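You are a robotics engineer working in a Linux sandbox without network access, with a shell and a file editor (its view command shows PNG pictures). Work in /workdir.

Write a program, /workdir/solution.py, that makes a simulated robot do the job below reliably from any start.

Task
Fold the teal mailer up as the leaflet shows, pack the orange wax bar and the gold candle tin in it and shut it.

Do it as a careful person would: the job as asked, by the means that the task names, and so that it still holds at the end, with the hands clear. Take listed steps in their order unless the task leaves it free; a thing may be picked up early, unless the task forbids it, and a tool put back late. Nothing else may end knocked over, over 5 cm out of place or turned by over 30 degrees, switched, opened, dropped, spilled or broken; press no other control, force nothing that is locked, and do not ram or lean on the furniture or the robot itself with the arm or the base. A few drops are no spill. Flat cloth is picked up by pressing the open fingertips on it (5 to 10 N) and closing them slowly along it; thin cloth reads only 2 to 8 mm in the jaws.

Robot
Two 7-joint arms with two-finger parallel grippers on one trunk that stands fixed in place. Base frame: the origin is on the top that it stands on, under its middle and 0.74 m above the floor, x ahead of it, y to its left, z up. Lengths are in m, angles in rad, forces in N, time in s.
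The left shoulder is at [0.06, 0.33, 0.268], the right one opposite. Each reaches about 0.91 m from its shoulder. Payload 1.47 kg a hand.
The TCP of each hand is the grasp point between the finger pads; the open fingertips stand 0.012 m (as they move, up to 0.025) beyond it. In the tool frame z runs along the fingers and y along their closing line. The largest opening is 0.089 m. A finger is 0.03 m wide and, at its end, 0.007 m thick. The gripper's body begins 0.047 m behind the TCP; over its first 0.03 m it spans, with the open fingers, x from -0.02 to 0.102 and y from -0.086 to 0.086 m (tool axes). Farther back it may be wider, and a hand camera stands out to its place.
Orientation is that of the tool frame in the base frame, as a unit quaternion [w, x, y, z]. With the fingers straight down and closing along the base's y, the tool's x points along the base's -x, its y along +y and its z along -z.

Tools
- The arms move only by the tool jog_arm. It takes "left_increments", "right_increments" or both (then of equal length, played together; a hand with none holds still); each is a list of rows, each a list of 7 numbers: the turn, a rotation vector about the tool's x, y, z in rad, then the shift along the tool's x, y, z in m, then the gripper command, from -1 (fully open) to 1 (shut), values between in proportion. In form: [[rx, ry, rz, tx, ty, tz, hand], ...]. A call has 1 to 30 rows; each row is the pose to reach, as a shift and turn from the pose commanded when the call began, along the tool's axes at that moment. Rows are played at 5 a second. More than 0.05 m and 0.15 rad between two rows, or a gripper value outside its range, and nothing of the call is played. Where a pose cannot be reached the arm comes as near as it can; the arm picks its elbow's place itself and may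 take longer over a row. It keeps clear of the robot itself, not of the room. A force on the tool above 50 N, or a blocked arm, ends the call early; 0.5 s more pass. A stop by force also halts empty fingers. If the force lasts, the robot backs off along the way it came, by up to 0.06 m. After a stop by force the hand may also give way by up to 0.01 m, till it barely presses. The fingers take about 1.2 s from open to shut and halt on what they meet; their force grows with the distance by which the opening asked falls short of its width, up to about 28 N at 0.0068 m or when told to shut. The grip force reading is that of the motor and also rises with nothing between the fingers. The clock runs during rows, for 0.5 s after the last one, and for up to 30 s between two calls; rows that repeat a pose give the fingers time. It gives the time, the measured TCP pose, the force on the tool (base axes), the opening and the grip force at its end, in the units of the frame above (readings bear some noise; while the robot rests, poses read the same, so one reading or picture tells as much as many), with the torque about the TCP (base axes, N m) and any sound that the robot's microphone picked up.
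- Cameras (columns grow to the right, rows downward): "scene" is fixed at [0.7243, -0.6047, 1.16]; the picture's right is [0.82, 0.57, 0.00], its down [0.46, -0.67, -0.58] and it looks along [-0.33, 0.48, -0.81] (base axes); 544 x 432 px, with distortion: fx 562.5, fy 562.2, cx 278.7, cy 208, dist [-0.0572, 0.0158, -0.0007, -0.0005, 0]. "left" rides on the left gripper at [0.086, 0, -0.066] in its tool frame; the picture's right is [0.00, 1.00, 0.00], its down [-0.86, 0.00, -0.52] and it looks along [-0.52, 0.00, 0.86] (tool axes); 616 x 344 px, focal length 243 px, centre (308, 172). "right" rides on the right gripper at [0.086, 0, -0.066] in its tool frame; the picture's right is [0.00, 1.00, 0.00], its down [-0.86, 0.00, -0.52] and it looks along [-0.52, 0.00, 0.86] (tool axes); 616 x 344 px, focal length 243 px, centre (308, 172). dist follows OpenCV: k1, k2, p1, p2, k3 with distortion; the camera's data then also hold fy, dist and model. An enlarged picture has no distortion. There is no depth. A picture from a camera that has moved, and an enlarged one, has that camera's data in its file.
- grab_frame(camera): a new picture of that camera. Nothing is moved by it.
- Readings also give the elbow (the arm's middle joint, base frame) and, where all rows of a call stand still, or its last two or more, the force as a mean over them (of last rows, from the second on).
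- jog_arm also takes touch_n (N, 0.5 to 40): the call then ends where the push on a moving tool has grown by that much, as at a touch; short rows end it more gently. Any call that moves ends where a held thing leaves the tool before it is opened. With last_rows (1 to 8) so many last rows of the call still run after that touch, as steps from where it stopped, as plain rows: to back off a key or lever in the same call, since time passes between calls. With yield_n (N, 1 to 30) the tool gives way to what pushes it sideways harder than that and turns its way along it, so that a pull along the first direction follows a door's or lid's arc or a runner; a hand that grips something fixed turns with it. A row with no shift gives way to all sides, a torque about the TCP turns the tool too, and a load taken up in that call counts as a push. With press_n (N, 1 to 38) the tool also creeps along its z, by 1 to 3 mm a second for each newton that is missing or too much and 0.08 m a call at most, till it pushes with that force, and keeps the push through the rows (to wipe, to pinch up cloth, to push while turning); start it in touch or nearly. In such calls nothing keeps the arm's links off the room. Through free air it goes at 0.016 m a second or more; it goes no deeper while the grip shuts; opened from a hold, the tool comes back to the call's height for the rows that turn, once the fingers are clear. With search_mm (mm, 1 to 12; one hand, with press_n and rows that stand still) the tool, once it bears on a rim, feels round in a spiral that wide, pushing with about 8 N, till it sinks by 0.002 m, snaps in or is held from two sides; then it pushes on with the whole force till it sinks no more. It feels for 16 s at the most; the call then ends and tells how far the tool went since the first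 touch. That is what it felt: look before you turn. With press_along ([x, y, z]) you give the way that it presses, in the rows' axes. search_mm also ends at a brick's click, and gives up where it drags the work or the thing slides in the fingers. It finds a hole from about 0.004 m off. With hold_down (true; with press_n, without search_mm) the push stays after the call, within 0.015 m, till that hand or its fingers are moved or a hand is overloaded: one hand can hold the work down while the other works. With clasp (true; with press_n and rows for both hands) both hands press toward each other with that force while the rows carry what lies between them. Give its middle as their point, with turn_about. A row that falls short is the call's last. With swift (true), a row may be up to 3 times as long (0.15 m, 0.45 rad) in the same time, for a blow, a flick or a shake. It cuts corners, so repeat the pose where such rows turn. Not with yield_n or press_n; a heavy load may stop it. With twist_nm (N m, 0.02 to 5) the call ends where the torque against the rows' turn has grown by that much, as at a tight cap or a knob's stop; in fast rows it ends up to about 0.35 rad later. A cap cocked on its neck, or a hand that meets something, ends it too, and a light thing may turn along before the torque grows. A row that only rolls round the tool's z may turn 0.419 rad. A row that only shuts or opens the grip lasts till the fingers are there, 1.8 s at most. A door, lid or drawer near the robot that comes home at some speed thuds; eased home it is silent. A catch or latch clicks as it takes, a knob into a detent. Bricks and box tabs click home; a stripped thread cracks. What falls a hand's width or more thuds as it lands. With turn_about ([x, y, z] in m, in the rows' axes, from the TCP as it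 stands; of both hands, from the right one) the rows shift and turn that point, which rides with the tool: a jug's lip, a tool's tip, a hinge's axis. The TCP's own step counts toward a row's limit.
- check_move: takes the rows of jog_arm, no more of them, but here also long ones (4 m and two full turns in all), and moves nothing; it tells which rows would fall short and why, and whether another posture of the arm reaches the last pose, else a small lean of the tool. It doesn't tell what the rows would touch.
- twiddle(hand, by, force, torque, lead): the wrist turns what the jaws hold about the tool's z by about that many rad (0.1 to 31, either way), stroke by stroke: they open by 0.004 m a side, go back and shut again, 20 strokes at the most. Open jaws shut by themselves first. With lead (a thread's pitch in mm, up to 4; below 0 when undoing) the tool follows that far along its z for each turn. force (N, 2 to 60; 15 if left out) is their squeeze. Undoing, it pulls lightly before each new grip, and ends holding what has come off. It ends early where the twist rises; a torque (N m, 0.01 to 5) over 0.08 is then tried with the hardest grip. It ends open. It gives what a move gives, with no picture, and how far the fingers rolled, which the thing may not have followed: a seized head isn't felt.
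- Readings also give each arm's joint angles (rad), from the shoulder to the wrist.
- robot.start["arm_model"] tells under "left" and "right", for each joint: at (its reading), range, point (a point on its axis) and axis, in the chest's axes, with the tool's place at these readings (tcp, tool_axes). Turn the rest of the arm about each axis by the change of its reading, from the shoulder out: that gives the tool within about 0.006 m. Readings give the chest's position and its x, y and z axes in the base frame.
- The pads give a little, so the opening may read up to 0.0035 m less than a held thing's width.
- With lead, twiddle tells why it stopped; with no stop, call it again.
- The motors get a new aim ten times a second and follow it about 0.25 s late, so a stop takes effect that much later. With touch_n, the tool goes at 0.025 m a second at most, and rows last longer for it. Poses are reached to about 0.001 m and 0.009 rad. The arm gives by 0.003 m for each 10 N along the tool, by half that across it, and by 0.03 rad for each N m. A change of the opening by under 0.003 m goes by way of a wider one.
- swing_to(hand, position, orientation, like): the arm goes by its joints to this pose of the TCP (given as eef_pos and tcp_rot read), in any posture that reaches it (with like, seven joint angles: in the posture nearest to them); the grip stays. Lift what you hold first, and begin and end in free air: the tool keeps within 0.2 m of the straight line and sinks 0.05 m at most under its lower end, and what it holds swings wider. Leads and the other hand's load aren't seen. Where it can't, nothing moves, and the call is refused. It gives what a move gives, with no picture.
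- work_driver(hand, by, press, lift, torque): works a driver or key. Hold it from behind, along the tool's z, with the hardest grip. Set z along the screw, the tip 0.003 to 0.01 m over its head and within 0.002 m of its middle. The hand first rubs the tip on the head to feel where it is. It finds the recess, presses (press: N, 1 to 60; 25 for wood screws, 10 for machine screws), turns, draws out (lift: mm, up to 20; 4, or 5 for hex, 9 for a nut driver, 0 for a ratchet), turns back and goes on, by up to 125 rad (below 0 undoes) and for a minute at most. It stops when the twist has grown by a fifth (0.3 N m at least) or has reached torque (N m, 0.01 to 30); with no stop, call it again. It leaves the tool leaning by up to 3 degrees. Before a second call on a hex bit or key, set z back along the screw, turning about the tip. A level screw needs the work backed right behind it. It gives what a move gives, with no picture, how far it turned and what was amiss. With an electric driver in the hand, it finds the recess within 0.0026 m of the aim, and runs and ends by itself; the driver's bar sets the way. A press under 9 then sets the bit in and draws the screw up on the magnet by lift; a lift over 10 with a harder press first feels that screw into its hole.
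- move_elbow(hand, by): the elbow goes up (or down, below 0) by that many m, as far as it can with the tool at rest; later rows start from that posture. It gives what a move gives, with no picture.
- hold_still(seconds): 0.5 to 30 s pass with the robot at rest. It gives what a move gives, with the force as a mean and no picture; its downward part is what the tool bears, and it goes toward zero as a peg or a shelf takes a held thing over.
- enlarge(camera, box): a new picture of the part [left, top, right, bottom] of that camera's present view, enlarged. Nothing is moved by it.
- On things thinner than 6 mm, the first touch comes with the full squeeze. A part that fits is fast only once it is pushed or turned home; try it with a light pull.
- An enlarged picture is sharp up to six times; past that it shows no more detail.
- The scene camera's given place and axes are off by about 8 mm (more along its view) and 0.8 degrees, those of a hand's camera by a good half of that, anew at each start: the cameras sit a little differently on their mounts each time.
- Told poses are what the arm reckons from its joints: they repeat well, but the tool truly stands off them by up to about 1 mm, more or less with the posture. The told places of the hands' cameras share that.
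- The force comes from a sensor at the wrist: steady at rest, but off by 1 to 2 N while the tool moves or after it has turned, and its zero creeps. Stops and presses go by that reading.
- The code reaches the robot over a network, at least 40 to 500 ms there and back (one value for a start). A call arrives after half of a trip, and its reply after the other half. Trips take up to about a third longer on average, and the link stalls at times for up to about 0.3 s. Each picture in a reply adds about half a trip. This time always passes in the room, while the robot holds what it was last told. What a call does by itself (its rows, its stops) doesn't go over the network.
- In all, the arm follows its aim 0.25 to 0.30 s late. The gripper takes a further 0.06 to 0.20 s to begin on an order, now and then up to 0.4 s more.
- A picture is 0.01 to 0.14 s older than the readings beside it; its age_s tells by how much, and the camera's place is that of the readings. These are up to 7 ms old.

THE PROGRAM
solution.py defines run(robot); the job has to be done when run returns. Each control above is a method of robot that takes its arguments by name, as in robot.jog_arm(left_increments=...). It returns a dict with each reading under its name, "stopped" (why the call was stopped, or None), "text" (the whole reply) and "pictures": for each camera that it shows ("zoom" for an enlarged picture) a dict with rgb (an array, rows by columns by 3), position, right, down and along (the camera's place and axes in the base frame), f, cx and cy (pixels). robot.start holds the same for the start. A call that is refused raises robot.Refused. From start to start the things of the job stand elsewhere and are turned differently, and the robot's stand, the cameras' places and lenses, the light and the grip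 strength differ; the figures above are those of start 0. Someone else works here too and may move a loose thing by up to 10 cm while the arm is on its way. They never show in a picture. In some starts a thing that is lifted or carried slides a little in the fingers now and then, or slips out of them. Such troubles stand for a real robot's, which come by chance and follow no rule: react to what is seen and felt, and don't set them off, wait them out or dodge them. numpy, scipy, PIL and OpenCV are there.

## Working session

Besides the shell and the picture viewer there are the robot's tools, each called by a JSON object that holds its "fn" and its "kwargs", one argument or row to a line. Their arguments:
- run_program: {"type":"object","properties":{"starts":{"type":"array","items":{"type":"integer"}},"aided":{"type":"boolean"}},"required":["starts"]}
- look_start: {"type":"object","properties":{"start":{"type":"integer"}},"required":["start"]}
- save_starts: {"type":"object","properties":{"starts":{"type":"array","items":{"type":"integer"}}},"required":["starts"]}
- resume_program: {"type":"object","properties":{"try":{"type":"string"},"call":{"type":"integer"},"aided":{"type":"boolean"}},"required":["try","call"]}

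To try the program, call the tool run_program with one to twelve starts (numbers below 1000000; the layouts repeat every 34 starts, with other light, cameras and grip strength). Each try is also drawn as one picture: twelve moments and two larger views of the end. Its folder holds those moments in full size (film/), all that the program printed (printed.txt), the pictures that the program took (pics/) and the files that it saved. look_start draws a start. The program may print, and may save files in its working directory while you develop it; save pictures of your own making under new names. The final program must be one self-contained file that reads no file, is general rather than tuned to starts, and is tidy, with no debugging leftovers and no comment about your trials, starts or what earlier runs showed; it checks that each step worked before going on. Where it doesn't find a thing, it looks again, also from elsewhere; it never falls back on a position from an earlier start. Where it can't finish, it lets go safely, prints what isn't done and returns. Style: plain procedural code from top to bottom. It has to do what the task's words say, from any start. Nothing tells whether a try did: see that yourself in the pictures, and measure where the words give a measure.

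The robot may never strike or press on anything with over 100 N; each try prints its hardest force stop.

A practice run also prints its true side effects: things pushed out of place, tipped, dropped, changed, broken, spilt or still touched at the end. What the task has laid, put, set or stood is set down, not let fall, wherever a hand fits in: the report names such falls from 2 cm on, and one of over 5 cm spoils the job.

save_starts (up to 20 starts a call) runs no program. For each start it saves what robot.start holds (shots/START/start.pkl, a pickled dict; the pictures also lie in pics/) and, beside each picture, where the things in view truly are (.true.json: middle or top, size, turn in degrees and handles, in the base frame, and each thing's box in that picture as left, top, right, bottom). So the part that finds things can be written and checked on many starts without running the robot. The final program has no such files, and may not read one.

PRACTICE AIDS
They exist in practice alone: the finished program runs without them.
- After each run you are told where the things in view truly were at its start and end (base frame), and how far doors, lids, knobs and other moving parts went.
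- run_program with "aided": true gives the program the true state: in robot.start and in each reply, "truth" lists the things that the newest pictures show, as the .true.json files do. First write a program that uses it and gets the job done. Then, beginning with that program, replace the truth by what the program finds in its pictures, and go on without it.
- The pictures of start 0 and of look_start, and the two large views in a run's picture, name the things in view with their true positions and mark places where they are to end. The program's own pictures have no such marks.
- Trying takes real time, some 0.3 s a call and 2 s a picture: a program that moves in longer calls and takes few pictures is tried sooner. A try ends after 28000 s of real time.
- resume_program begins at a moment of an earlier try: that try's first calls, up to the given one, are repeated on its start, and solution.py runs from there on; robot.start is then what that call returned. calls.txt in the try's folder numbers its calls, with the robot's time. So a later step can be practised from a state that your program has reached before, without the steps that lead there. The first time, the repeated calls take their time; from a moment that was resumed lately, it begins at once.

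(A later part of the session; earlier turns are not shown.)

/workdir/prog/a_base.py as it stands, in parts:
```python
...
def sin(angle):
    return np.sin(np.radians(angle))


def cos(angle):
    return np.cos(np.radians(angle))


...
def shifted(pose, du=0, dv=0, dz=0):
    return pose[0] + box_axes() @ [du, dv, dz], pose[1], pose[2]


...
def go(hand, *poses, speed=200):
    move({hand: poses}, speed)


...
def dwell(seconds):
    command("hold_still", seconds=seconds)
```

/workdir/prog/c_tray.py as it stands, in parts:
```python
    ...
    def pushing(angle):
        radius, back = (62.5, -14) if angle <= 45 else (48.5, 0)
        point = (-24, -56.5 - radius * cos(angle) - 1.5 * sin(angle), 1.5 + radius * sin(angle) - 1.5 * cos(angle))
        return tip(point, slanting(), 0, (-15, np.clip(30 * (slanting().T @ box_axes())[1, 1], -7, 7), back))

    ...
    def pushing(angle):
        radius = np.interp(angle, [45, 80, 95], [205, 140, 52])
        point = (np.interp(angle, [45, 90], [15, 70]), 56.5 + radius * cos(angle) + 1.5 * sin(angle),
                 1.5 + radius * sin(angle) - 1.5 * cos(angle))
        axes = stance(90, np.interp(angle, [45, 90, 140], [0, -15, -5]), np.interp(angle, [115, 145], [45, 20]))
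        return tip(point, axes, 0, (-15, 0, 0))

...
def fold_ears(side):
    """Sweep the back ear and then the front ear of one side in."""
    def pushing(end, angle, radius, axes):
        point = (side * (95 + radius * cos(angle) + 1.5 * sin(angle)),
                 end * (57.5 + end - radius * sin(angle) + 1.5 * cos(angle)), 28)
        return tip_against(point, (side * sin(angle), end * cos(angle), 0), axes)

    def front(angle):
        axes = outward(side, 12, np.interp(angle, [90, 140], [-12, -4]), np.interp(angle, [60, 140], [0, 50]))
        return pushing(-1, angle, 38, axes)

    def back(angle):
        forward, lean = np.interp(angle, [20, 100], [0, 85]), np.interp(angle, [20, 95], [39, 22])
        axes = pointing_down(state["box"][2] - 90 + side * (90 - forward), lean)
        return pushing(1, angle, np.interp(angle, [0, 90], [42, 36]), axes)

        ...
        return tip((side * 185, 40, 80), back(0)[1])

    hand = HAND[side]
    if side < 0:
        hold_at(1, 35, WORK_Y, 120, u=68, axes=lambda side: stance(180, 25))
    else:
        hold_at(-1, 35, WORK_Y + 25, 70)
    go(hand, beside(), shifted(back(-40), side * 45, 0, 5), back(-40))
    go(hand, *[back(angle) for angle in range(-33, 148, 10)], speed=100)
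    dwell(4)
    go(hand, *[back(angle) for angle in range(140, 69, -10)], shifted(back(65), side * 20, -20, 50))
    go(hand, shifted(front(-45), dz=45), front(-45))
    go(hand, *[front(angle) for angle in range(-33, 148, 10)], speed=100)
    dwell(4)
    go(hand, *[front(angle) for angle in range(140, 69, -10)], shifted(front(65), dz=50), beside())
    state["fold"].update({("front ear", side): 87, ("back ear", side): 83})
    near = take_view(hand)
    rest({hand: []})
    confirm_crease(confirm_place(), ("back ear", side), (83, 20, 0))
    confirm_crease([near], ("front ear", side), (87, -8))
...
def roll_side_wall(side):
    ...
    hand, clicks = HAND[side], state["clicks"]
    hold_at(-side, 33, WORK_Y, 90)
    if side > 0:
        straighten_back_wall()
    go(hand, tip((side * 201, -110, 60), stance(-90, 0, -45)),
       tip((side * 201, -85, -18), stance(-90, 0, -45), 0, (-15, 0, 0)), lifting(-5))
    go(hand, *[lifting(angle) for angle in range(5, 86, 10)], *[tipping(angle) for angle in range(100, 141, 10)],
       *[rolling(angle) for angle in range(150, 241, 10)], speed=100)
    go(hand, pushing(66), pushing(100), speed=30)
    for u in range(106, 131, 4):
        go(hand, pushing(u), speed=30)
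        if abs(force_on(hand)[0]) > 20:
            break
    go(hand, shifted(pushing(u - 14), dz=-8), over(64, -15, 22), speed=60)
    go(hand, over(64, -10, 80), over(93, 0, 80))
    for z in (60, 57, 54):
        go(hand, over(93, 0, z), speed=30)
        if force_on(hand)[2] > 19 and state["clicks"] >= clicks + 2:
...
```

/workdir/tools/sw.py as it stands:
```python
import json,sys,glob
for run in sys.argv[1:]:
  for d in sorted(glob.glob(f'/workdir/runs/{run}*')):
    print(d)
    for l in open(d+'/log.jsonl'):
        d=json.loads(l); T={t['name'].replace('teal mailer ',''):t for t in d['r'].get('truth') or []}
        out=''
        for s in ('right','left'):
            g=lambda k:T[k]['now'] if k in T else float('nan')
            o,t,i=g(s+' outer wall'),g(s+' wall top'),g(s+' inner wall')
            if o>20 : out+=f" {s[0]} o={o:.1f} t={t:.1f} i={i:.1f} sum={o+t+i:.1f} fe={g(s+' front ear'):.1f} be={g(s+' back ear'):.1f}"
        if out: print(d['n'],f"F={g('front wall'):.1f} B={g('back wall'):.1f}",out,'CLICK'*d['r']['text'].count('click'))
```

```bash
cd /workdir && python tools/sw.py 062_start45 | head -14; for r in 05 06; do for d in runs/${r}*_start*; do grep -h "roll_side" $d/say.txt | grep " o[+-]=[89][0-9] t[+-]=[0-9]* i[+-]=[0-9]\{1,2\} " | cut -c1-110 | sed "s|^|${d#runs/} |"; done; done | awk '{$2="";$3="";$4="";print}' | tail -70
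```

```text
/workdir/runs/062_start45
171 F=89.9 B=81.5  r o=89.8 t=65.7 i=22.6 sum=178.1 fe=89.5 be=89.5 
172 F=90.0 B=82.3  r o=89.8 t=70.1 i=79.9 sum=239.8 fe=89.5 be=89.5 
173 F=90.0 B=82.4  r o=90.0 t=69.4 i=110.7 sum=270.1 fe=89.6 be=89.6 
174 F=90.0 B=82.4  r o=90.0 t=69.4 i=110.7 sum=270.1 fe=89.5 be=89.5 
175 F=90.0 B=82.4  r o=90.0 t=69.4 i=110.7 sum=270.1 fe=89.5 be=89.5 
176 F=90.0 B=82.5  r o=89.1 t=62.7 i=103.0 sum=254.8 fe=89.5 be=89.3 
177 F=90.0 B=82.4  r o=40.9 t=41.4 i=69.1 sum=151.4 fe=88.2 be=77.4 
178 F=90.1 B=82.0  r o=40.9 t=44.2 i=76.7 sum=161.8 fe=88.2 be=85.2 
179 F=90.1 B=82.1  r o=42.4 t=43.4 i=77.6 sum=163.4 fe=88.2 be=88.8 
180 F=90.1 B=82.4  r o=43.6 t=42.8 i=78.4 sum=164.8 fe=88.2 be=92.1 
187 F=90.0 B=83.3  r o=39.7 t=nan i=62.7 sum=nan fe=88.2 be=77.6 
188 F=83.7 B=83.2  r o=39.9 t=nan i=62.6 sum=nan fe=88.2 be=77.5 
189 F=81.7 B=81.1  r o=40.3 t=38.5 i=62.5 sum=141.3 fe=88.1 be=nan 
056_start13    L | B=84 fe+=89 be+=89 o+=89 t+=81 i+=9
056_start13    L e(-1 -0 5) Fl(3 -3 10) | o+=90 t+=81 i+=99 !!['click, click']
056_start13    R | fe-=90 be-=89 o-=90 t-=81 i-=9
056_start14    L | B=84 fe+=90 be+=90 o+=90 t+=79 i+=9
056_start14    R | fe-=90 be-=89 o-=89 t-=81 i-=9
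056_start17    L | B=85 fe+=90 be+=89 o+=89 t+=80 i+=9
056_start17    R | fe-=90 be-=90 o-=90 t-=80 i-=9
058_start13    L | B=84 fe+=90 be+=90 o+=90 t+=80 i+=9
058_start13    R | fe-=89 be-=89 o-=89 t-=81 i-=9
058_start13    R e(1 -0 5) Fr(-1 5 13) | o-=90 t-=88 i-=92 !!['click, click']
058_start17    L | B=85 fe+=90 be+=89 o+=89 t+=81 i+=9
058_start17    R | fe-=90 be-=90 o-=90 t-=79 i-=9 M(367 -133 2 90 0)
058_start19    L | B=84 fe+=90 be+=89 o+=89 t+=80 i+=9
058_start19    R | fe-=90 be-=90 o-=90 t-=79 i-=9
058_start22    L | B=83 fe+=90 be+=89 o+=90 t+=79 i+=9
058_start22    R | fe-=90 be-=89 o-=89 t-=81 i-=9
058_start24    L | B=84 fe+=89 be+=89 o+=89 t+=82 i+=9
058_start24    L e(-1 -1 6) Fl(3 5 12) | o+=90 t+=81 i+=98 !!['click, click']
058_start24    R | fe-=90 be-=89 o-=89 t-=80 i-=9 M(316 -133 2 90 0)
058_start28    L | B=84 be+=89 o+=89 t+=82 i+=9
058_start28    L e(-1 -0 5) Fl(2 3 12) | fe+=90 o+=90 t+=81 i+=98 !!['click, click']
058_start28    R | fe-=90 be-=90 o-=90 t-=78 i-=10
058_start3    L | B=85 be+=89 o+=89 t+=81 i+=9
058_start3    R | fe-=90 be-=90 o-=90 t-=80 i-=9
058_start33    L | B=85 fe+=90 be+=89 o+=89 t+=82 i+=9
058_start33    R | fe-=90 be-=90 o-=90 t-=82 i-=9
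058_start7    L | B=84 fe+=90 be+=89 o+=89 t+=81 i+=9
058_start7    R | fe-=90 be-=89 o-=89 t-=81 i-=9
059_start10    L | B=84 fe+=90 be+=90 o+=90 t+=80 i+=9
059_start10    R | fe-=90 be-=89 o-=89 t-=80 i-=9
059_start11    L | B=83 fe+=89 be+=89 o+=88 t+=82 i+=9
059_start11    R | fe-=90 be-=89 o-=89 t-=80 i-=9 M(267 -136 2 90 0)
059_start23    L | B=84 fe+=90 be+=89 o+=89 t+=80 i+=9
059_start29    L | B=84 fe+=90 be+=90 o+=90 t+=78 i+=10
059_start29    R | fe-=89 be-=89 o-=89 t-=82 i-=9
059_start5    L | B=84 fe+=90 be+=89 o+=90 t+=80 i+=9
059_start5    R | fe-=90 be-=89 o-=89 t-=81 i-=9
059_start6    L | B=84 fe+=89 be+=89 o+=89 t+=82 i+=9 !!['[0.433, 1.138]']
059_start6    L e(-1 -1 6) Fl(3 2 12) | o+=90 t+=81 i+=98 !!['[0.433, 1.138]', 'click, click']
059_start6    R | fe-=90 be-=90 o-=90 t-=79 i-=9 !!['[0.433, 1.138]']
059_start7    L | B=83 fe+=89 be+=89 o+=89 t+=81 i+=9
059_start7    R | fe-=90 be-=90 o-=90 t-=80 i-=9
060_start0    L | B=85 fe+=90 be+=89 o+=89 t+=80 i+=9
060_start0    R | fe-=90 be-=89 o-=89 t-=82 i-=9
060_start15    L | B=85 be+=90 o+=90 t+=80 i+=9
060_start15    R | fe-=90 be-=90 o-=90 t-=78 i-=9
060_start2    L | B=85 fe+=90 be+=90 o+=90 t+=80 i+=9
060_start2    R | fe-=90 be-=90 o-=90 t-=80 i-=9
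060_start23    L | B=83 fe+=90 be+=90 o+=90 t+=76 i+=13
060_start23    R | be-=89 o-=89 t-=82 i-=9
060_start4    L | B=82 fe+=90 be+=90 o+=90 t+=72 i+=16
060_start4    R | fe-=90 be-=89 o-=89 t-=80 i-=9
060_start7    L | B=83 fe+=90 be+=90 o+=90 t+=80 i+=10
060_start7    R | fe-=90 be-=89 o-=89 t-=80 i-=9
060_start8    L | B=84 fe+=90 be+=90 o+=90 t+=80 i+=9
060_start8    R | fe-=90 be-=89 o-=89 t-=81 i-=9
060_start9    L | B=82 fe+=90 be+=90 o+=90 t+=71 i+=17
060_start9    R | fe-=90 be-=89 o-=89 t-=81 i-=9
062_start23    L | B=84 fe+=90 be+=89 o+=89 t+=81 i+=9
062_start23    call 175 edge 403.0 F=90 B=84 fe-=86 fe+=90 be-=80 be+=90 o+=90 t+=90 i+=90 lid=4 M(368 -1
062_start23    R | fe-=89 be-=89 o-=89 t-=82 i-=9
062_start23    R e(1 -1 8) Fr(-3 7 22) | o-=90 t-=92 i-=88
062_start25    L | B=84 fe+=89 be+=89 o+=89 t+=82 i+=9
062_start25    L e(-1 -0 6) Fl(3 3 13) | o+=90 t+=84 i+=96 !!['click, click']
062_start25    call 178 edge 400.0 F=90 B=85 fe-=86 fe+=90 be-=83 be+=90 o+=90 t+=92 i+=88 lid=5 tk=2 M(3
062_start25    R | fe-=90 be-=90 o-=90 t-=80 i-=9
062_start45    L e(-2 0 2) | B=82 be+=90 o+=90 t+=66 i+=23
```

```bash
cd /workdir && sed -n 1,110p prog/b_vision.py
```

```text
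# ---------------------------------------------------------------- the mailer's shape

def blank_panels():
    """name: (parent, a point of its crease, the way it extends, its outline), all lying flat."""
    def both_halves(half):
        return half + [(-u, v) for u, v in reversed(half)]

    panels = {
        "floor": (None, None, None, both_halves([(98.3, -56.5), (98.3, 56.5)])),
        "front": ("floor", (0, -56.5), (0, -1), both_halves([(95, -56.5), (95, -119), (10, -119), (5, -109)])),
        "back": ("floor", (0, 56.5), (0, 1), both_halves([(95, 56.5), (95, 119.1)])),
        "lid": ("back", (0, 119.1), (0, 1), both_halves([(87.2, 119.1), (87.2, 229.5)])),
        "flap": ("lid", (0, 229.5), (0, 1), both_halves([(81, 229.5), (80, 268), (75, 279), (64, 284)]))}
    ear = [(95, 59.5), (141, 59.5), (146.5, 64), (146.5, 101), (121, 115), (95, 116.5)]
    wing = [(87.2, 121.5), (100, 125), (112, 133), (124, 145), (139.5, 168), (139.5, 201), (87.2, 221)]
    for side in (1, -1):
        for name, parent, outline in (
                ("front ear", "front", [(u, -v) for u, v in ear]),
                ("back ear", "back", ear),
                ("wing", "lid", wing),
                ("outer", "floor", [(98.3, -57.5), (161.3, -57.5), (161.3, 57.5), (98.3, 57.5)]),
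                ("top", ("outer", side), [(161.3, -53.5), (168.1, -53.5), (168.1, 53.5), (161.3, 53.5)]),
                ("inner", ("top", side), [(168.1, -53.5), (229, -50), (229, 50), (168.1, 53.5)])):
            panels[name, side] = (parent, (side * outline[0][0], 0), (side, 0),
                                  [(side * u, v) for u, v in outline])
    return panels


PANELS = blank_panels()


def folded_panels(fold):
    """Each panel's corners and normal in the mailer's frame, for these crease angles."""
    placed, shape = {}, []
    for name, (parent, crease, way, outline) in PANELS.items():
        matrix, shift = placed.get(parent, (np.eye(3), 1.5 * UP))
        if fold.get(name):
            step, pivot = turn([way[1], -way[0], 0], fold[name]), np.r_[crease, 0]
            matrix, shift = matrix @ step, shift + matrix @ (pivot - step @ pivot)
        placed[name] = matrix, shift
        shape.append((np.array(outline) @ matrix[:, :2].T + shift, matrix[:, 2]))
    return shape


# ---------------------------------------------------------------- cameras

def take_view(hand):
    """A picture from a hand's camera, sorted into teal parts, warm-coloured ones and those the robot hides."""
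    view = dict(command("grab_frame", camera=hand)["pictures"][hand], hand=hand)
    rgb = cv2.GaussianBlur(view["rgb"].astype(np.float32), (0, 0), 0.6)
    palest = rgb[rgb.min(2) >= np.percentile(rgb.min(2), 85)]
    white = state["white"].setdefault(hand, np.median(palest, 0))
    red, green, blue = np.moveaxis(rgb * white.mean() / white, 2, 0)
    view["teal"] = (green - red) / (green + red + 20) - 0.1
    view["warmth"] = (red - blue) / palest.mean()
    black = (red < 0.4 * palest.mean()) & (red < 1.7 * blue + 10)
    view["hidden"] = (black | arm_mask(view, HAND[-SIDE[hand]])) & (view["teal"] < 0)
    votes = np.where(view["teal"] > 0, 1, np.where(view["hidden"], 0, -1)).astype(np.float32)
    view["votes"] = cv2.resize(votes, None, fx=0.25, fy=0.25, interpolation=cv2.INTER_AREA)
    return view


def arm_mask(view, hand):
    """The pixels that an arm may cover."""
    camera, mask = camera_of(view), np.zeros(view["teal"].shape, np.uint8)
    for middle, radius in itertools.chain(*arm_balls(hand, state["reading"][hand + "_joint angles"])):
        depth = (middle - camera[0]) @ camera[1][:, 2]
        if depth > 1.5 * radius:
            cv2.circle(mask, to_pixels(view, camera, middle[None])[0].astype(int).tolist(),
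                       int(1.1 * view["f"] * radius / depth), 1, -1)
    return mask > 0


def camera_of(view, mounts=None):
    """The camera's place and axes, corrected for how it sits on its mount."""
    mount = (mounts or state["mounts"])[view["hand"]]
    axes = np.column_stack([view["right"], view["down"], view["along"]])
    return np.array(view["position"]) * 1000 + axes @ mount[:3], axes @ rotation(np.radians(mount[3:]))


def to_pixels(view, camera, points):
    seen = (points - camera[0]) @ camera[1]
    return view["f"] * seen[:, :2] / np.maximum(seen[:, 2:], 5) + [view["cx"], view["cy"]]


def to_plane(view, pixels, height):
    """Where the rays through these pixels meet a level plane."""
    place, axes = camera_of(view)
    rays = np.c_[(pixels - [view["cx"], view["cy"]]) / view["f"], np.ones(len(pixels))] @ axes.T
    return place + rays * (height - place[2]) / np.minimum(rays[:, 2:], -1e-3)


def sample(image, pixels, outside=np.nan):
    return ndimage.map_coordinates(image.astype(np.float32), [pixels[..., 1], pixels[..., 0]],
                                   order=1, cval=outside)


def climb(score, start, steps, rounds):
    """Maximise a score by trying steps along each number, halving them round by round."""
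    best = np.array(start, float)
    top = score(best)
    for size in 0.5 ** np.arange(rounds):
        for _ in range(12):
            trials = [best + sign * size * step for step in np.diag(steps) if step.any() for sign in (1, -1)]
            scores = [score(trial) for trial in trials]
            if max(scores) <= top:
                break
            best, top = trials[int(np.argmax(scores))], max(scores)
    return best, top
```

```bash
cd /workdir && cat > tools/bb.py <<'E'
import json,sys,glob
for run in sys.argv[1:]:
  for dd in sorted(glob.glob(f'/workdir/runs/{run}*')):
    T={}; prev=None; out=[]; k=0
    try: L=open(dd+'/log.jsonl')
    except: continue
    for l in L:
        d=json.loads(l); T.update({t['name'].replace('teal mailer ',''):t for t in d['r'].get('truth') or []})
        g=lambda k:T[k]['now'] if k in T else float('nan')
        if g('right outer wall')>60:
            if k==0: out.append(prev+' ->')
            if k<2: out.append(f"B={g('back wall'):.1f} t={g('right wall top'):.0f} i={g('right inner wall'):.0f};")
            k+=1
            if k>2: break
        prev=f"B={g('back wall'):.1f} lid={g('lid'):.1f} be+={g('right back ear'):.0f} be-={g('left back ear'):.0f}"
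    if out: print(dd.split('/')[-1].ljust(12),*out)
E
python tools/bb.py 058 059 060 062; grep "fold_ears" runs/062_start45/say.txt | cut -c1-160
```

```text
058_start13  B=87.3 lid=3.5 be+=82 be-=81 -> B=84.4 t=80 i=9; B=84.9 t=94 i=54;
058_start17  B=86.8 lid=6.2 be+=84 be-=84 -> B=84.7 t=81 i=9; B=84.9 t=94 i=51;
058_start19  B=85.8 lid=3.6 be+=82 be-=80 -> B=83.5 t=80 i=9; B=84.0 t=90 i=57;
058_start22  B=87.9 lid=3.9 be+=80 be-=79 -> B=83.0 t=79 i=9; B=83.7 t=89 i=62;
058_start24  B=87.6 lid=3.3 be+=80 be-=80 -> B=83.6 t=82 i=9; B=83.9 t=91 i=58;
058_start28  B=85.9 lid=3.5 be+=84 be-=79 -> B=83.7 t=82 i=9; B=83.9 t=91 i=56;
058_start3   B=87.9 lid=4.5 be+=82 be-=80 -> B=85.1 t=81 i=9; B=85.6 t=97 i=48;
058_start33  B=86.9 lid=3.5 be+=84 be-=80 -> B=85.3 t=82 i=9; B=85.7 t=98 i=47;
058_start7   B=88.3 lid=3.5 be+=81 be-=86 -> B=84.1 t=81 i=9; B=84.4 t=93 i=55;
059_start10  B=88.1 lid=5.5 be+=82 be-=82 -> B=84.5 t=80 i=9; B=84.9 t=94 i=52;
059_start11  B=86.8 lid=3.3 be+=81 be-=83 -> B=83.3 t=82 i=9; B=83.7 t=90 i=59;
059_start23  B=87.3 lid=3.6 be+=81 be-=43 -> B=83.5 t=80 i=9; B=83.9 t=90 i=57;
059_start29  B=85.8 lid=3.5 be+=83 be-=84 -> B=84.1 t=78 i=10; B=84.4 t=92 i=54;
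059_start5   B=86.4 lid=5.1 be+=83 be-=83 -> B=84.5 t=80 i=9; B=84.9 t=94 i=53;
059_start6   B=86.7 lid=4.2 be+=83 be-=84 -> B=84.3 t=82 i=9; B=84.8 t=94 i=55;
059_start7   B=85.8 lid=3.3 be+=82 be-=86 -> B=83.3 t=81 i=9; B=83.7 t=89 i=59;
060_start0   B=87.8 lid=5.0 be+=83 be-=80 -> B=85.4 t=80 i=9; B=85.7 t=98 i=46;
060_start15  B=88.1 lid=3.9 be+=82 be-=79 -> B=84.6 t=80 i=9; B=85.1 t=95 i=52;
060_start2   B=87.8 lid=4.2 be+=82 be-=82 -> B=85.0 t=80 i=9; B=85.5 t=97 i=48;
060_start23  B=86.0 lid=6.6 be+=80 be-=81 -> B=82.7 t=76 i=13; B=83.7 t=87 i=62;
060_start4   B=86.7 lid=4.1 be+=79 be-=79 -> B=82.4 t=72 i=16; B=83.3 t=84 i=65;
060_start7   B=87.9 lid=4.4 be+=79 be-=84 -> B=83.2 t=80 i=10; B=83.8 t=89 i=60;
060_start8   B=86.4 lid=3.7 be+=83 be-=81 -> B=84.0 t=80 i=9; B=84.4 t=92 i=55;
060_start9   B=87.4 lid=4.1 be+=78 be-=82 -> B=82.2 t=71 i=17; B=83.1 t=81 i=69;
062_start23  B=88.1 lid=4.0 be+=80 be-=80 -> B=83.9 t=81 i=9; B=84.3 t=92 i=55;
062_start25  B=87.0 lid=5.2 be+=82 be-=83 -> B=84.3 t=82 i=9; B=84.7 t=94 i=54;
062_start45  B=86.6 lid=4.4 be+=77 be-=79 -> B=81.5 t=66 i=23; B=82.3 t=70 i=80;
== 3 fold_ears call 113 edge 304.0 F=80 B=86 be-=-11 be+=-11 w+=-2 M(247 -133 2 91 0) bar(221 314 9 -111 0) tin(5 158 10 -2 0)
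122 214s fold_ears R |  
123 221s fold_ears R | B=77 be-=141 
124 225s fold_ears hold_still  | B=71 be-=138 
125 229s fold_ears Fl(3 1 7) R | be-=80 
126 231s fold_ears R | B=74 
127 236s fold_ears R | fe-=151 
128 241s fold_ears hold_still  |  
129 244s fold_ears R | fe-=87 
131 246s fold_ears R | B=76 
== 4 fold_ears call 134 edge 304.0 F=90 B=77 fe-=87 be-=79 be+=-11 w+=-2 M(269 -136 2 93 0) bar(221 314 9 -111 0) tin(5 158 10 -2 0)
146 270s fold_ears L |  
147 276s fold_ears L | be+=134 
148 281s fold_ears hold_still  | B=74 
149 284s fold_ears L | be+=77 
150 287s fold_ears L |  
151 292s fold_ears L | fe+=152 
152 296s fold_ears hold_still  |  
153 300s fold_ears L | fe+=88 
155 302s fold_ears L |  
156 303s fold_ears swing_to left |  
```

```bash
cd /workdir && for d in runs/058_* runs/059_* runs/060_* runs/062_*; do echo -n "${d#runs/} "; grep -h "^== [345] " $d/say.txt | grep -o " B=[0-9]*\| lid=[-0-9]*\| be[+-]=[0-9][0-9]*\|^== [345]" | tr '\n' ' '; grep -B1 -m1 "straighten_b" $d/say.txt | head -1 | grep -o "lid=.*"; done | sed 's/  */ /g'; sed -n 110,215p prog/b_vision.py
```

```text
058_start10 058_start11 058_start13 == 3 B=87 == 4 B=80 be-=82 be+=82 == 5 B=86 be-=90 be+=90 lid=3 lid=2 back=78
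058_start17 == 3 B=86 == 4 B=78 be-=84 be+=84 == 5 B=86 be-=90 be+=90 lid=6 lid=-8 back=81
058_start19 == 3 B=86 == 4 B=78 be-=80 be+=82 == 5 B=84 be-=90 be+=90 lid=3 lid=-0 back=75
058_start22 == 3 B=87 == 4 B=77 be-=79 be+=80 == 5 B=84 be-=90 be+=90 lid=3 lid=-6 back=79
058_start24 == 3 B=87 == 4 B=76 be-=80 be+=81 == 5 B=84 be-=90 be+=90 lid=3 lid=-7 back=77
058_start28 == 3 B=87 == 4 B=82 be-=79 be+=84 == 5 B=84 be-=90 be+=90 lid=3 lid=-3 back=81
058_start3 == 3 B=88 == 4 B=81 be-=80 be+=82 == 5 B=86 be-=90 be+=90 lid=4 lid=-3 back=81
058_start33 == 3 B=87 == 4 B=81 be-=80 be+=84 == 5 B=86 be-=90 be+=90 lid=3 lid=-7 back=83
058_start5 058_start7 == 3 B=88 == 4 B=75 be-=86 be+=81 == 5 B=85 be-=90 be+=90 lid=3 lid=-6 back=79
059_start10 == 3 B=88 lid=5 == 4 B=78 be-=82 be+=82 lid=4 == 5 B=86 be-=90 be+=90 lid=5 lid=5 back=77
059_start11 == 3 B=88 == 4 B=76 be-=83 be+=81 == 5 B=84 be-=90 be+=90 lid=3 lid=-4 back=76
059_start15 == 3 B=86 == 4 B=83 be-=80 be+=44 lid=2 back=79
059_start23 == 3 B=87 == 4 B=77 be-=43 be+=81 lid=3 back=75
059_start29 == 3 B=87 == 4 B=80 be-=85 be+=83 == 5 B=85 be-=90 be+=90 lid=3 lid=-4 be-=86 back=80
059_start5 == 3 B=86 lid=4 == 4 B=80 be-=83 be+=83 lid=4 == 5 B=85 be-=90 be+=90 lid=4 lid=4 be-=86 back=80
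059_start6 == 3 B=87 lid=2 == 4 B=81 be-=84 be+=83 lid=2 == 5 B=85 be-=90 be+=90 lid=4 lid=1 back=80
059_start7 == 3 B=88 == 4 B=76 be-=86 be+=82 == 5 B=84 be-=90 be+=90 lid=3 lid=-3 back=79
060_start0 == 3 B=88 lid=4 == 4 B=81 be-=80 be+=83 lid=4 == 5 B=86 be-=90 be+=90 lid=4 lid=1 back=82
060_start15 == 3 B=87 == 4 B=79 be-=79 be+=82 == 5 B=86 be-=90 be+=90 lid=3 lid=-6 back=80
060_start2 == 3 B=87 lid=2 == 4 B=78 be-=82 be+=83 lid=2 == 5 B=86 be-=90 be+=90 lid=4 lid=-1 back=78
060_start23 == 3 B=86 == 4 B=74 be-=81 be+=80 == 5 B=84 be-=90 be+=90 lid=6 lid=2 back=72
060_start4 == 3 B=86 == 4 B=73 be-=79 be+=79 == 5 B=84 be-=90 be+=90 lid=4 lid=-5 back=75
060_start7 == 3 B=88 lid=3 == 4 B=73 be-=84 be+=79 lid=3 == 5 B=84 be-=90 be+=90 lid=4 lid=-3 back=76
060_start8 == 3 B=87 == 4 B=79 be-=81 be+=83 == 5 B=85 be-=90 be+=90 lid=3 lid=-0 back=79
060_start9 == 3 B=86 == 4 B=75 be-=82 be+=78 == 5 B=84 be-=90 be+=90 lid=3 lid=-2 back=75
062_start23 == 3 B=88 == 4 B=77 be-=81 == 5 B=76 be-=80 be+=81 lid=2 back=74
062_start25 == 3 B=87 lid=5 == 4 B=79 be-=83 lid=4 == 5 B=76 be-=83 be+=82 lid=4 lid=4 back=77
062_start45 == 3 B=86 == 4 B=77 be-=79 == 5 B=74 be-=79 be+=77 lid=-7 back=78


# ---------------------------------------------------------------- seeing the mailer

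def seen_faces(view, box, shape, mounts=None):
    """The camera and the card faces turned toward it, in the frame of a mailer lying at `box`."""
    place, axes = camera_of(view, mounts)
    back = turn(UP, -box[2])
    place = back @ (place - [box[0], box[1], 0])
    return (place, back @ axes), [corners + 1.5 * normal * np.sign((place - corners[0]) @ normal)
                                  for corners, normal in shape]


def silhouette(view, box, shape, shrink):
    camera, faces = seen_faces(view, box, shape)
    mask = np.zeros(np.array(view["teal"].shape) // shrink, np.uint8)
    for face in faces:
        pixels = (to_pixels(view, camera, face) + 0.5) / shrink - 0.5
        cv2.fillPoly(mask, [np.round(pixels * 16).astype(np.int32)], 1, shift=4)
    return mask


def overlap(views, box, shape):
    return sum(view["votes"][silhouette(view, box, shape, 4) > 0].sum() for view in views)


def outline_pixels(view, box, shape, mounts, slide=0.0):
    """Pixels of points 5 mm apart along all panel edges."""
    camera, faces = seen_faces(view, box, shape, mounts)
    starts = np.vstack(faces)
    edges = np.vstack([np.roll(face, -1, 0) for face in faces]) - starts
    counts = (np.linalg.norm(edges, axis=1) / 5 + 0.13).astype(int)
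    along = np.concatenate([(np.arange(count) + 0.5 + slide) / count for count in counts])
    return to_pixels(view, camera, starts.repeat(counts, 0) + edges.repeat(counts, 0) * along[:, None])


def match_outline(view, box, shape, mounts, span):
    """Which outline points can be seen, their normals, and how far out the teal's rim lies (nan: none)."""
    pixels = outline_pixels(view, box, shape, mounts)
    normals = (outline_pixels(view, box, shape, mounts, 0.1) - pixels) @ [[0, 1], [-1, 0]]
    normals /= np.linalg.norm(normals, axis=1, keepdims=True) + 1e-9
    mask = silhouette(view, box, shape, 1)
    facing = sample(mask, pixels - 2.5 * normals) - sample(mask, pixels + 2.5 * normals)
    chosen = np.flatnonzero(np.abs(np.nan_to_num(facing)) > 0.9)
    normals = normals[chosen] * np.sign(facing[chosen, None])
    steps = np.arange(-span - 2.0, span + 3)
    probes = pixels[chosen, None] + normals[:, None] * steps[:, None]
    teal, hidden = sample(view["teal"], probes), sample(view["hidden"], probes, 1) > 0.5
    inner, outer = teal[:, 1:-3], teal[:, 2:-2]
    rim = (inner > 0) & (outer <= 0) & (teal[:, :-4] > 0) & (teal[:, 4:] <= 0) & ~hidden[:, 4:]
    offsets = np.where(rim, steps[1:-3] + inner / np.maximum(inner - outer, 1e-6), np.inf)
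    offsets = np.take_along_axis(offsets, np.abs(offsets).argmin(1)[:, None], 1)[:, 0]
    clear = ~(hidden[:, span] | hidden[:, span + 4]) | (np.abs(offsets) < 2)
    return chosen[clear], normals[clear], np.where(np.isfinite(offsets), offsets, np.nan)[clear]


def fit_outline(views, box, calibrate):
    """Fit the mailer's place, its bent creases and perhaps the camera mounts to the teal's rim.

    Gives the share of the visible outline that matches, then box, fold and mounts.
    """
    bent = list(state["fold"])
    spread = np.r_[15, 15, 6, [4] * len(bent), [3, 3, 3, 0.3, 0.3, 0.3] * 2 * calibrate]

    def unpack(numbers):
        change = numbers * spread
        fold = {name: state["fold"][name] + change[3 + k] for k, name in enumerate(bent)}
        mounts = dict(zip(SIDE, change[-12:].reshape(2, 6))) if calibrate else state["mounts"]
        return box + change[:3], fold, mounts

    def along_normals(numbers):
        place, fold, mounts = unpack(numbers)
        shape = folded_panels(fold)
        return np.concatenate([(outline_pixels(view, place, shape, mounts)[chosen] * normals).sum(1)
                               for view, (chosen, normals, _) in zip(views, matches)])

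    numbers, nudges = np.zeros(len(spread)), np.eye(len(spread))
    for span in (16, 12, 8, 5, 4, 4):
        place, fold, mounts = unpack(numbers)
        matches = [match_outline(view, place, folded_panels(fold), mounts, span) for view in views]
        offsets = np.nan_to_num(np.concatenate([match[2] for match in matches]), nan=1e3)
        weights = 0.3 / (1 + (offsets / (0.45 * span)) ** 2) ** 2
        here = along_normals(numbers)
        slope = np.array([along_normals(numbers + 0.01 * nudge) - here for nudge in nudges]) / 0.01
        numbers = numbers + np.linalg.solve((slope * weights) @ slope.T + nudges,
                                            (slope * weights) @ offsets - numbers)
    return ((np.abs(offsets) < 3).sum() / max(len(offsets), 80),) + unpack(numbers)


def search_mailer(views, reach, swivel):
    """The place near the expected one at which the mailer's shape covers the most teal."""
    shape = folded_panels(state["fold"])
    shifts, swivels = np.arange(-reach, reach + 1, 50), np.arange(-swivel, swivel + 1, 20)
    grid = [state["box"] + change for change in itertools.product(shifts, shifts, swivels)]
    grid.sort(key=lambda box: -overlap(views, box, shape))
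    peaks = [climb(lambda box: overlap(views, box, shape), box, [20, 20, 8], 4) for box in grid[:4]]
    return max(peaks, key=lambda peak: peak[1])[0]


def look():
    """Find the mailer again with both hand cameras; gives the views, or None if it is not seen."""
    views = [take_view(hand) for hand in SIDE]
    fits = [fit_outline(views, state["box"], False)]
    if fits[0][0] < 0.7:
        fits.append(fit_outline(views, search_mailer(views, 100, 40), False))
    share, box, fold, _ = max(fits, key=lambda fit: fit[0])
```

```bash
cd /workdir && python - <<'E'
import sys; sys.path.insert(0,'tools'); from ed import *
rep('''    def pushing(end, angle, radius, axes):
        point = (side * (95 + radius * cos(angle) + 1.5 * sin(angle)),
                 end * (57.5 + end - radius * sin(angle) + 1.5 * cos(angle)), 28)''','''    def pushing(end, angle, radius, z, axes):
        point = (side * (95 + radius * cos(angle) + 1.5 * sin(angle)),
                 end * (57.5 + end - radius * sin(angle) + 1.5 * cos(angle)), z)''')
rep("return pushing(-1, angle, 38, axes)","return pushing(-1, angle, 38, 28, axes)")
rep("return pushing(1, angle, np.interp(angle, [0, 90], [42, 36]), axes)","return pushing(1, angle, np.interp(angle, [0, 90], [42, 36]), np.interp(angle, [80, 160], [38, 28]), axes)")
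rep("go(hand, *[back(angle) for angle in range(-33, 148, 10)], speed=100)","go(hand, *[back(angle) for angle in range(-33, 158, 10)], speed=100)")
rep("go(hand, *[back(angle) for angle in range(140, 69, -10)], shifted(back(65)","go(hand, *[back(angle) for angle in range(150, 69, -10)], shifted(back(65)")
E
tools/mk 7 062_start45 3; cat tools/mk
```

```text
#!/bin/bash
# mk final | mk [last] [run stage]
cd /workdir
cat prog/[a-y]_*.py > solution.py
if [ "$1" != final ]; then
python - "$@" >> solution.py <<'P'
import sys,glob,pickle
a=sys.argv[1:]; R=None
if len(a)>1:
    R=open(glob.glob(f'runs/{a[1]}*/stage{a[2]}.pkl')[0],'rb').read(); print('resume at call',pickle.loads(R)[1],file=sys.stderr)
print('_LAST=',a[0] if a else 'len(STEPS)'); print('_RESUME=',R)
P
cat prog/z_dev.py >> solution.py
fi
python -m py_compile solution.pyresume at call 113
```

{"fn": "resume_program", "kwargs": {
  "try": "062_start45",
  "call": 113,
  "aided": true
}}

```text
start 45: the program ran to its end; ended at 391 s after 91 calls; force stops 0; side effects: post box front is still touched; picture: runs/063_start45/film.png
truly, at the start (base frame, m): teal mailer middle [0.166, -0.048, 0.002], turned 104.0 degrees; orange wax bar middle [0.221, 0.314, 0.009], turned -111.0 degrees; teal mailer inside top [0.162, -0.049, 0.003], turned 104.0 degrees; gold candle tin middle [0.005, 0.158, 0.01], turned -2.0 degrees; teal mailer front wall middle [0.251, -0.026, 0.002], turned to 0.0 degrees (shut 90.0, open 0.0); teal mailer right front ear middle [0.22, 0.09, 0.002], turned to -0.0 degrees (shut 90.0, open 0.0); teal mailer left front ear middle [0.279, -0.143, 0.002], turned to -0.0 degrees (shut 90.0, open 0.0); teal mailer right outer wall middle [0.133, 0.078, 0.002],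 turned to -0.0 degrees (shut 90.0, open 0.0); teal mailer right wall top middle [0.125, 0.112, 0.002], turned to 0.0 degrees (shut 90.0, open 0.0); teal mailer left outer wall middle [0.198, -0.174, 0.002], turned to 0.0 degrees (shut 90.0, open 0.0); teal mailer right inner wall middle [0.116, 0.145, 0.002], turned to 0.0 degrees (shut 90.0, open 0.0); teal mailer left wall top middle [0.206, -0.208, 0.002], turned to 0.0 degrees (shut 90.0, open 0.0)
truly, at the end (base frame, m): teal mailer middle [0.272, -0.136, 0.002], turned 90.0 degrees; teal mailer inside top [0.268, -0.136, 0.003], turned 90.0 degrees; gold candle tin middle [0.005, 0.158, 0.01], turned -2.0 degrees; teal mailer front wall middle [0.328, -0.136, 0.033], turned to 89.9 degrees (shut 90.0, open 0.0); teal mailer right inner wall middle [0.271, -0.045, 0.034], turned to 90.5 degrees (shut 90.0, open 0.0); teal mailer right wall top middle [0.271, -0.041, 0.065], turned to 88.8 degrees (shut 90.0, open 0.0); teal mailer right outer wall middle [0.271, -0.038, 0.034], turned to 89.5 degrees (shut 90.0, open 0.0); teal mailer right back ear middle [0.237, -0.041, 0.034], turned to 89.5 degrees (shut 90.0, open 0.0); teal mailer back wall middle [0.212, -0.136, 0.033], turned to 84.4 degrees (shut 90.0, open 0.0); teal mailer right lid wing middle [0.206, -0.026, 0.12], turned to -2.1 degrees (shut 90.0, open 0.0); teal mailer lid middle [0.207, -0.137, 0.119], turned to 4.1 degrees (shut 90.0, open 0.0); teal mailer left wall top middle [0.271, -0.232, 0.065], turned to 90.0 degrees (shut 90.0, open 0.0); teal mailer left front ear middle [0.303, -0.231, 0.032], turned to 89.5 degrees (shut 90.0, open 0.0); teal mailer left inner wall middle [0.272, -0.228, 0.034], turned to 89.4 degrees (shut 90.0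, open 0.0); teal mailer left lid wing middle [0.208, -0.247, 0.119], turned to 1.0 degrees (shut 90.0, open 0.0); teal mailer left outer wall middle [0.272, -0.235, 0.033], turned to 89.5 degrees (shut 90.0, open 0.0)
truly, parts that move: teal mailer front wall turns from 90 (shut) to 0 (open) degrees: 0 at the start, 0 to 138 on the way, 89.9 at the end; teal mailer right front ear turns from 90 (shut) to 0 (open) degrees: -0 at the start, -6.4 to 150.5 on the way, 89.5 at the end; teal mailer left front ear turns from 90 (shut) to 0 (open) degrees: -0 at the start, -6.4 to 150.8 on the way, 89.5 at the end; teal mailer right outer wall turns from 90 (shut) to 0 (open) degrees: -0 at the start, -0.1 to 90.5 on the way, 89.5 at the end; teal mailer right wall top turns from 90 (shut) to 0 (open) degrees: 0 at the start, 0 to 91.1 on the way, 88.8 at the end; teal mailer left outer wall turns from 90 (shut) to 0 (open) degrees: 0 at the start, 0 to 90.4 on the way, 89.5 at the end; teal mailer right inner wall turns from 90 (shut) to 0 (open) degrees: 0 at the start, 0 to 109.5 on the way, 90.5 at the end; teal mailer left wall top turns from 90 (shut) to 0 (open) degrees: 0 at the start, 0 to 92.5 on the way, 90 at the end
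```

```bash
cd /workdir && grep "fold_ears\|straighten\|roll_side\|^==\|back=" runs/063_start45/say.txt | grep -v "|  $" | cut -c1-150 | head -48; python tools/bb.py 063
```

```text
== 3 fold_ears call 113 edge 304.0 be-=-11 be+=-11 w+=-2 M(247 -133 2 91 0) bar(221 314 9 -111 0) tin(5 158 10 -2 0)
116   fit 0.85 (244.2 -132.1 91.0) d(1 -0 0) err(-2.8 0.9 -0.0) front=80 fe+=-3 fe-=-1 lid=1 be-=-5 back=86
121   fit 0.88 (267.1 -133.7 120.2) d(-2 1 0) err(-1.9 1.3 0.2) fe-=-1 lid=1 back=82
122 214s fold_ears R | B=79 
123 221s fold_ears R | B=76 be-=151 
124 225s fold_ears hold_still  | B=69 be-=148 
125 229s fold_ears R | be-=85 
127 236s fold_ears R | B=72 fe-=151 
129 245s fold_ears R | fe-=87 
131 247s fold_ears R | B=74 
133   fit 0.89 (268.3 -134.1 120.5) d(1 -0 0) err(-1.7 0.9 0.5) lid=-5 back=78
== 4 fold_ears call 134 edge 304.0 F=90 B=75 fe-=87 be-=85 be+=-11 w+=-2 M(268 -136 2 93 0) bar(221 314 9 -111 0) tin(5 158 10 -2 0)
139   fit 0.92 (269.5 -134.9 92.5) d(3 0 -1) err(1.5 1.1 -0.5) front=82 lid=-5 back=77
145   fit 0.87 (269.3 -111.4 69.8) d(0 -1 -0) err(1.3 0.6 -0.2) fe+=-1 lid=-5 back=77
147 277s fold_ears L | B=77 be+=144 
148 282s fold_ears hold_still  | B=75 
149 285s fold_ears L | be+=83 
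151 293s fold_ears L | fe+=150 
153 302s fold_ears L | fe+=88 
157   fit 0.82 (269.6 -111.7 69.6) d(0 -0 -0) err(1.6 0.3 -0.4) front=94 lid=-6 back=79
== 5 roll_side_wall call 159 edge 304.0 F=90 B=75 fe-=87 fe+=88 be-=85 be+=83 w+=-2 M(266 -137 2 93 0) bar(221 314 9 -111 0) tin(5 158 10 -2 0)
162   fit 0.84 (271.1 -135.0 90.0) d(0 0 0) err(1.1 1.0 0.0) front=94 lid=-6 back=78
164 317s straighten_b L | F=92 B=92 lid=16 tk=4 M(270 -136 5 90 3) 
166 322s straighten_b L g78.4 | F=90 B=87 lid=5 M(270 -136 2 90 0) 
168   fit 0.81 (271.0 -135.1 90.1) d(-0 -0 0) err(1.0 0.9 0.1) front=94 lid=3 back=88
170 334s roll_side_wa L | B=84 fe+=90 be+=89 o+=90 t+=79 i+=9 
171 336s roll_side_wa L | t+=91 i+=58 
172 339s roll_side_wa L e(-5 -0 3) Fl(-11 -0 -0) Fr(11 1 0) | t+=70 i+=110 M(271 -131 3 90 1) 
173 340s roll_side_wa L e(-9 -1 4) Fl(-17 -1 -1) Fr(17 2 0) | M(271 -128 4 90 1) 
174 341s roll_side_wa L e(-11 -0 5) Fl(-20 -2 -1) Fr(20 3 1) | o-=2 
175 343s roll_side_wa L | t+=77 i+=102 M(270 -136 2 90 0) 
177 346s roll_side_wa L e(-1 -0 6) Fl(3 3 11) | t+=82 i+=97 !!['click, click']
178 347s roll_side_wa L e(-1 -0 8) Fl(5 4 18) | t+=89 i+=92 
== 6 roll_side_wall call 181 edge 304.0 F=90 B=84 fe-=87 fe+=90 be-=84 be+=90 o+=90 t+=89 i+=90 lid=4 w+=-2 tk=4 M(270 -136 2 90 0) bar(221 314 9 -111
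186   fit 0.87 (270.8 -134.9 90.0) d(-0 0 -0) err(0.8 1.1 0.0) front=93 lid=4 back=85
191   fit 0.92 (272.6 -134.4 89.7) d(2 1 -0) err(1.6 0.6 -0.3) lid=6 back=83
193 374s roll_side_wa R | fe-=89 be-=89 o-=89 t-=82 i-=9 M(270 -135 2 90 0) 
194 376s roll_side_wa R | t-=92 i-=54 
195 378s roll_side_wa Fl(-10 -0 -2) R e(4 -2 1) Fr(10 1 2) | t-=70 i-=110 M(272 -141 3 91 1) 
196 380s roll_side_wa Fl(-15 0 -2) R e(5 -3 2) Fr(15 1 2) | M(272 -145 4 91 1) 
197 381s roll_side_wa Fl(-20 1 -3) R e(7 -4 3) Fr(19 1 2) | M(273 -147 5 92 2) 
198 382s roll_side_wa Fl(-22 1 -3) R e(8 -4 4) Fr(22 1 2) | t-=72 i-=108 M(273 -150 6 92 2) 
199 383s roll_side_wa R | t-=76 i-=103 M(272 -136 2 90 0) 
201 386s roll_side_wa R e(1 -1 5) Fr(-1 7 16) | t-=91 i-=90 !!['click, click']
== END call 204 F=90 B=84 fe-=90 fe+=90 be-=90 be+=90 o-=90 t-=90 i-=89 o+=90 t+=89 i+=90 lid=4 w+=-2 M(272 -136 2 90 0) bar(221 314 9 -111 0) tin(5 1
063_start45  B=86.6 lid=4.8 be+=83 be-=85 -> B=83.9 t=79 i=9; B=84.2 t=91 i=58;
```

```bash
cd /workdir && python - <<'E'
import sys; sys.path.insert(0,'tools'); from ed import *
rep("go(hand, *[back(angle) for angle in range(-33, 158, 10)], speed=100)","go(hand, *[back(angle) for angle in np.linspace(-33, 155 + 8 * side, 20)], speed=100)")
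rep('''    go(hand, pushing(66), pushing(100), speed=30)
''','''    dwell(4)
    go(hand, pushing(66), pushing(100), speed=30)
''')
E
tools/mk 6 062_start45 5
```

```text
resume at call 160
```

{"fn": "resume_program", "kwargs": {
  "try": "062_start45",
  "call": 160,
  "aided": true
}}

```text
start 45: the program ran to its end; ended at 523 s after 126 calls; force stops 0; side effects: none; picture: runs/064_start45/film.png
truly, at the start (base frame, m): teal mailer middle [0.166, -0.048, 0.002], turned 104.0 degrees; orange wax bar middle [0.221, 0.314, 0.009], turned -111.0 degrees; teal mailer inside top [0.162, -0.049, 0.003], turned 104.0 degrees; gold candle tin middle [0.005, 0.158, 0.01], turned -2.0 degrees; teal mailer front wall middle [0.251, -0.026, 0.002], turned to 0.0 degrees (shut 90.0, open 0.0); teal mailer right front ear middle [0.22, 0.09, 0.002], turned to -0.0 degrees (shut 90.0, open 0.0); teal mailer left front ear middle [0.279, -0.143, 0.002], turned to -0.0 degrees (shut 90.0, open 0.0); teal mailer right outer wall middle [0.133, 0.078, 0.002], turned to -0.0 degrees (shut 90.0, open 0.0); teal mailer right wall top middle [0.125, 0.112, 0.002], turned to 0.0 degrees (shut 90.0, open 0.0); teal mailer left outer wall middle [0.198, -0.174, 0.002], turned to 0.0 degrees (shut 90.0, open 0.0); teal mailer right inner wall middle [0.116, 0.145, 0.002], turned to 0.0 degrees (shut 90.0, open 0.0); teal mailer left wall top middle [0.206, -0.208, 0.002], turned to 0.0 degrees (shut 90.0, open 0.0)
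truly, at the end (base frame, m): teal mailer middle [0.269, -0.14, 0.002], turned 89.0 degrees; orange wax bar middle [0.221, 0.314, 0.009], turned -111.0 degrees; teal mailer inside top [0.265, -0.14, 0.003], turned 89.0 degrees; gold candle tin middle [0.005, 0.158, 0.01], turned -2.0 degrees; teal mailer tuck flap middle [0.203, -0.139, 0.202], turned to 1.4 degrees (shut 90.0, open 0.0); teal mailer left lid wing middle [0.202, -0.249, 0.119], turned to 0.9 degrees (shut 90.0, open 0.0); teal mailer lid middle [0.204, -0.139, 0.119], turned to 5.6 degrees (shut 90.0, open 0.0); teal mailer right lid wing middle [0.204, -0.028, 0.119], turned to -4.6 degrees (shut 90.0, open 0.0); teal mailer right inner wall middle [0.272, 0.011, 0.05], turned to 61.6 degrees (shut 90.0, open 0.0); teal mailer left front ear middle [0.303, -0.236, 0.035], turned to 87.2 degrees (shut 90.0, open 0.0); teal mailer front wall middle [0.33, -0.141, 0.032], turned to 81.7 degrees (shut 90.0, open 0.0); teal mailer right front ear middle [0.31, -0.034, 0.035], turned to 63.1 degrees (shut 90.0, open 0.0); teal mailer left back ear middle [0.232, -0.239, 0.034], turned to 79.1 degrees (shut 90.0, open 0.0); teal mailer right wall top middle [0.272, 0.022, 0.019], turned to 38.6 degrees (shut 90.0, open 0.0); teal mailer back wall middle [0.209, -0.139, 0.033], turned to 83.3 degrees (shut 90.0, open 0.0); teal mailer right back ear middle [0.235, -0.039, 0.034], turned to 77.2 degrees (shut 90.0, open 0.0)
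truly, parts that move: teal mailer front wall turns from 90 (shut) to 0 (open) degrees: 0 at the start, 0 to 92.5 on the way, 81.7 at the end; teal mailer right front ear turns from 90 (shut) to 0 (open) degrees: -0 at the start, -1.1 to 152.5 on the way, 63.1 at the end; teal mailer left front ear turns from 90 (shut) to 0 (open) degrees: -0 at the start, -1.1 to 150.8 on the way, 87.2 at the end; teal mailer right outer wall turns from 90 (shut) to 0 (open) degrees: -0 at the start, -0 to 90 on the way, 13.7 at the end; teal mailer right wall top turns from 90 (shut) to 0 (open) degrees: 0 at the start, 0 to 70.3 on the way, 38.6 at the end; teal mailer left outer wall turns from 90 (shut) to 0 (open) degrees: 0 at the start, -0.6 to 2.8 on the way, 0.2 at the end; teal mailer right inner wall turns from 90 (shut) to 0 (open) degrees: 0 at the start, 0 to 110.8 on the way, 61.6 at the end; teal mailer left wall top turns from 90 (shut) to 0 (open) degrees: 0 at the start, 0 to 0.4 on the way, 0.4 at the end
Trouble in rolling and locking the side wall on the left: the tabs of a side wall did not click home
Trouble in rolling and locking the side wall on the left: the tabs of a side wall did not click home
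Trouble in rolling and locking the side wall on the left: the tabs of a side wall did not click home
```

```bash
cd /workdir && python tools/sw.py 064 | head -14; tools/f 064
```

```text
/workdir/runs/064_start45
171 F=89.5 B=81.5  r o=89.8 t=65.4 i=23.0 sum=178.2 fe=89.5 be=89.6 
172 F=89.8 B=82.3  r o=89.8 t=70.3 i=79.6 sum=239.7 fe=89.5 be=89.5 
173 F=89.8 B=82.4  r o=88.0 t=69.7 i=80.2 sum=237.9 fe=89.4 be=89.1 
174 F=89.8 B=82.5  r o=90.0 t=69.2 i=110.8 sum=270.0 fe=89.6 be=89.6 
175 F=89.8 B=82.5  r o=90.0 t=69.2 i=110.8 sum=270.0 fe=89.5 be=89.5 
176 F=89.8 B=82.5  r o=90.0 t=69.2 i=110.8 sum=270.0 fe=89.5 be=89.5 
177 F=89.8 B=82.5  r o=89.1 t=62.3 i=103.6 sum=255.0 fe=89.5 be=89.3 
178 F=89.8 B=82.4  r o=41.2 t=42.1 i=69.4 sum=152.7 fe=88.2 be=77.4 
179 F=89.9 B=81.9  r o=42.1 t=44.5 i=76.2 sum=162.8 fe=88.2 be=87.1 
180 F=89.9 B=82.1  r o=43.9 t=43.8 i=77.1 sum=164.8 fe=88.2 be=91.6 
181 F=89.9 B=82.5  r o=45.1 t=43.2 i=77.8 sum=166.1 fe=88.2 be=94.7 
188 F=89.8 B=83.2  r o=39.9 t=nan i=62.6 sum=nan fe=88.2 be=77.6 
189 F=83.8 B=83.2  r o=40.0 t=nan i=62.6 sum=nan fe=88.2 be=77.6 
15:54:08
#### 064_start45 == 5 call 160  strokes 0 FAILED
181 351s roll_side_wa L e(-7 -0 14) Fl(-3 5 23) | be+=95 i+=78 
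182 354s roll_side_wa L | B=83 t+=40 i+=63 
TROUBLE RuntimeError('the tabs of a side wall did not click home')
--
223 422s roll_side_wa L | B=84 fe+=44 
224 423s roll_side_wa L | fe+=40 
TROUBLE RuntimeError('the tabs of a side wall did not click home')
--
271 502s roll_side_wa L | fe+=43 
272 503s roll_side_wa L | fe+=40 
TROUBLE RuntimeError('the tabs of a side wall did not click home')
```

```bash
cd /workdir && python - <<'E'
import sys; sys.path.insert(0,'tools'); from ed import *
rep('''    dwell(4)
    go(hand, pushing(66), pushing(100), speed=30)
''','''    go(hand, pushing(66), pushing(100), speed=30)
''')
E
tools/mk 12; rm -rf prog_064; cp -r prog prog_064
```

```text
(no output)
```

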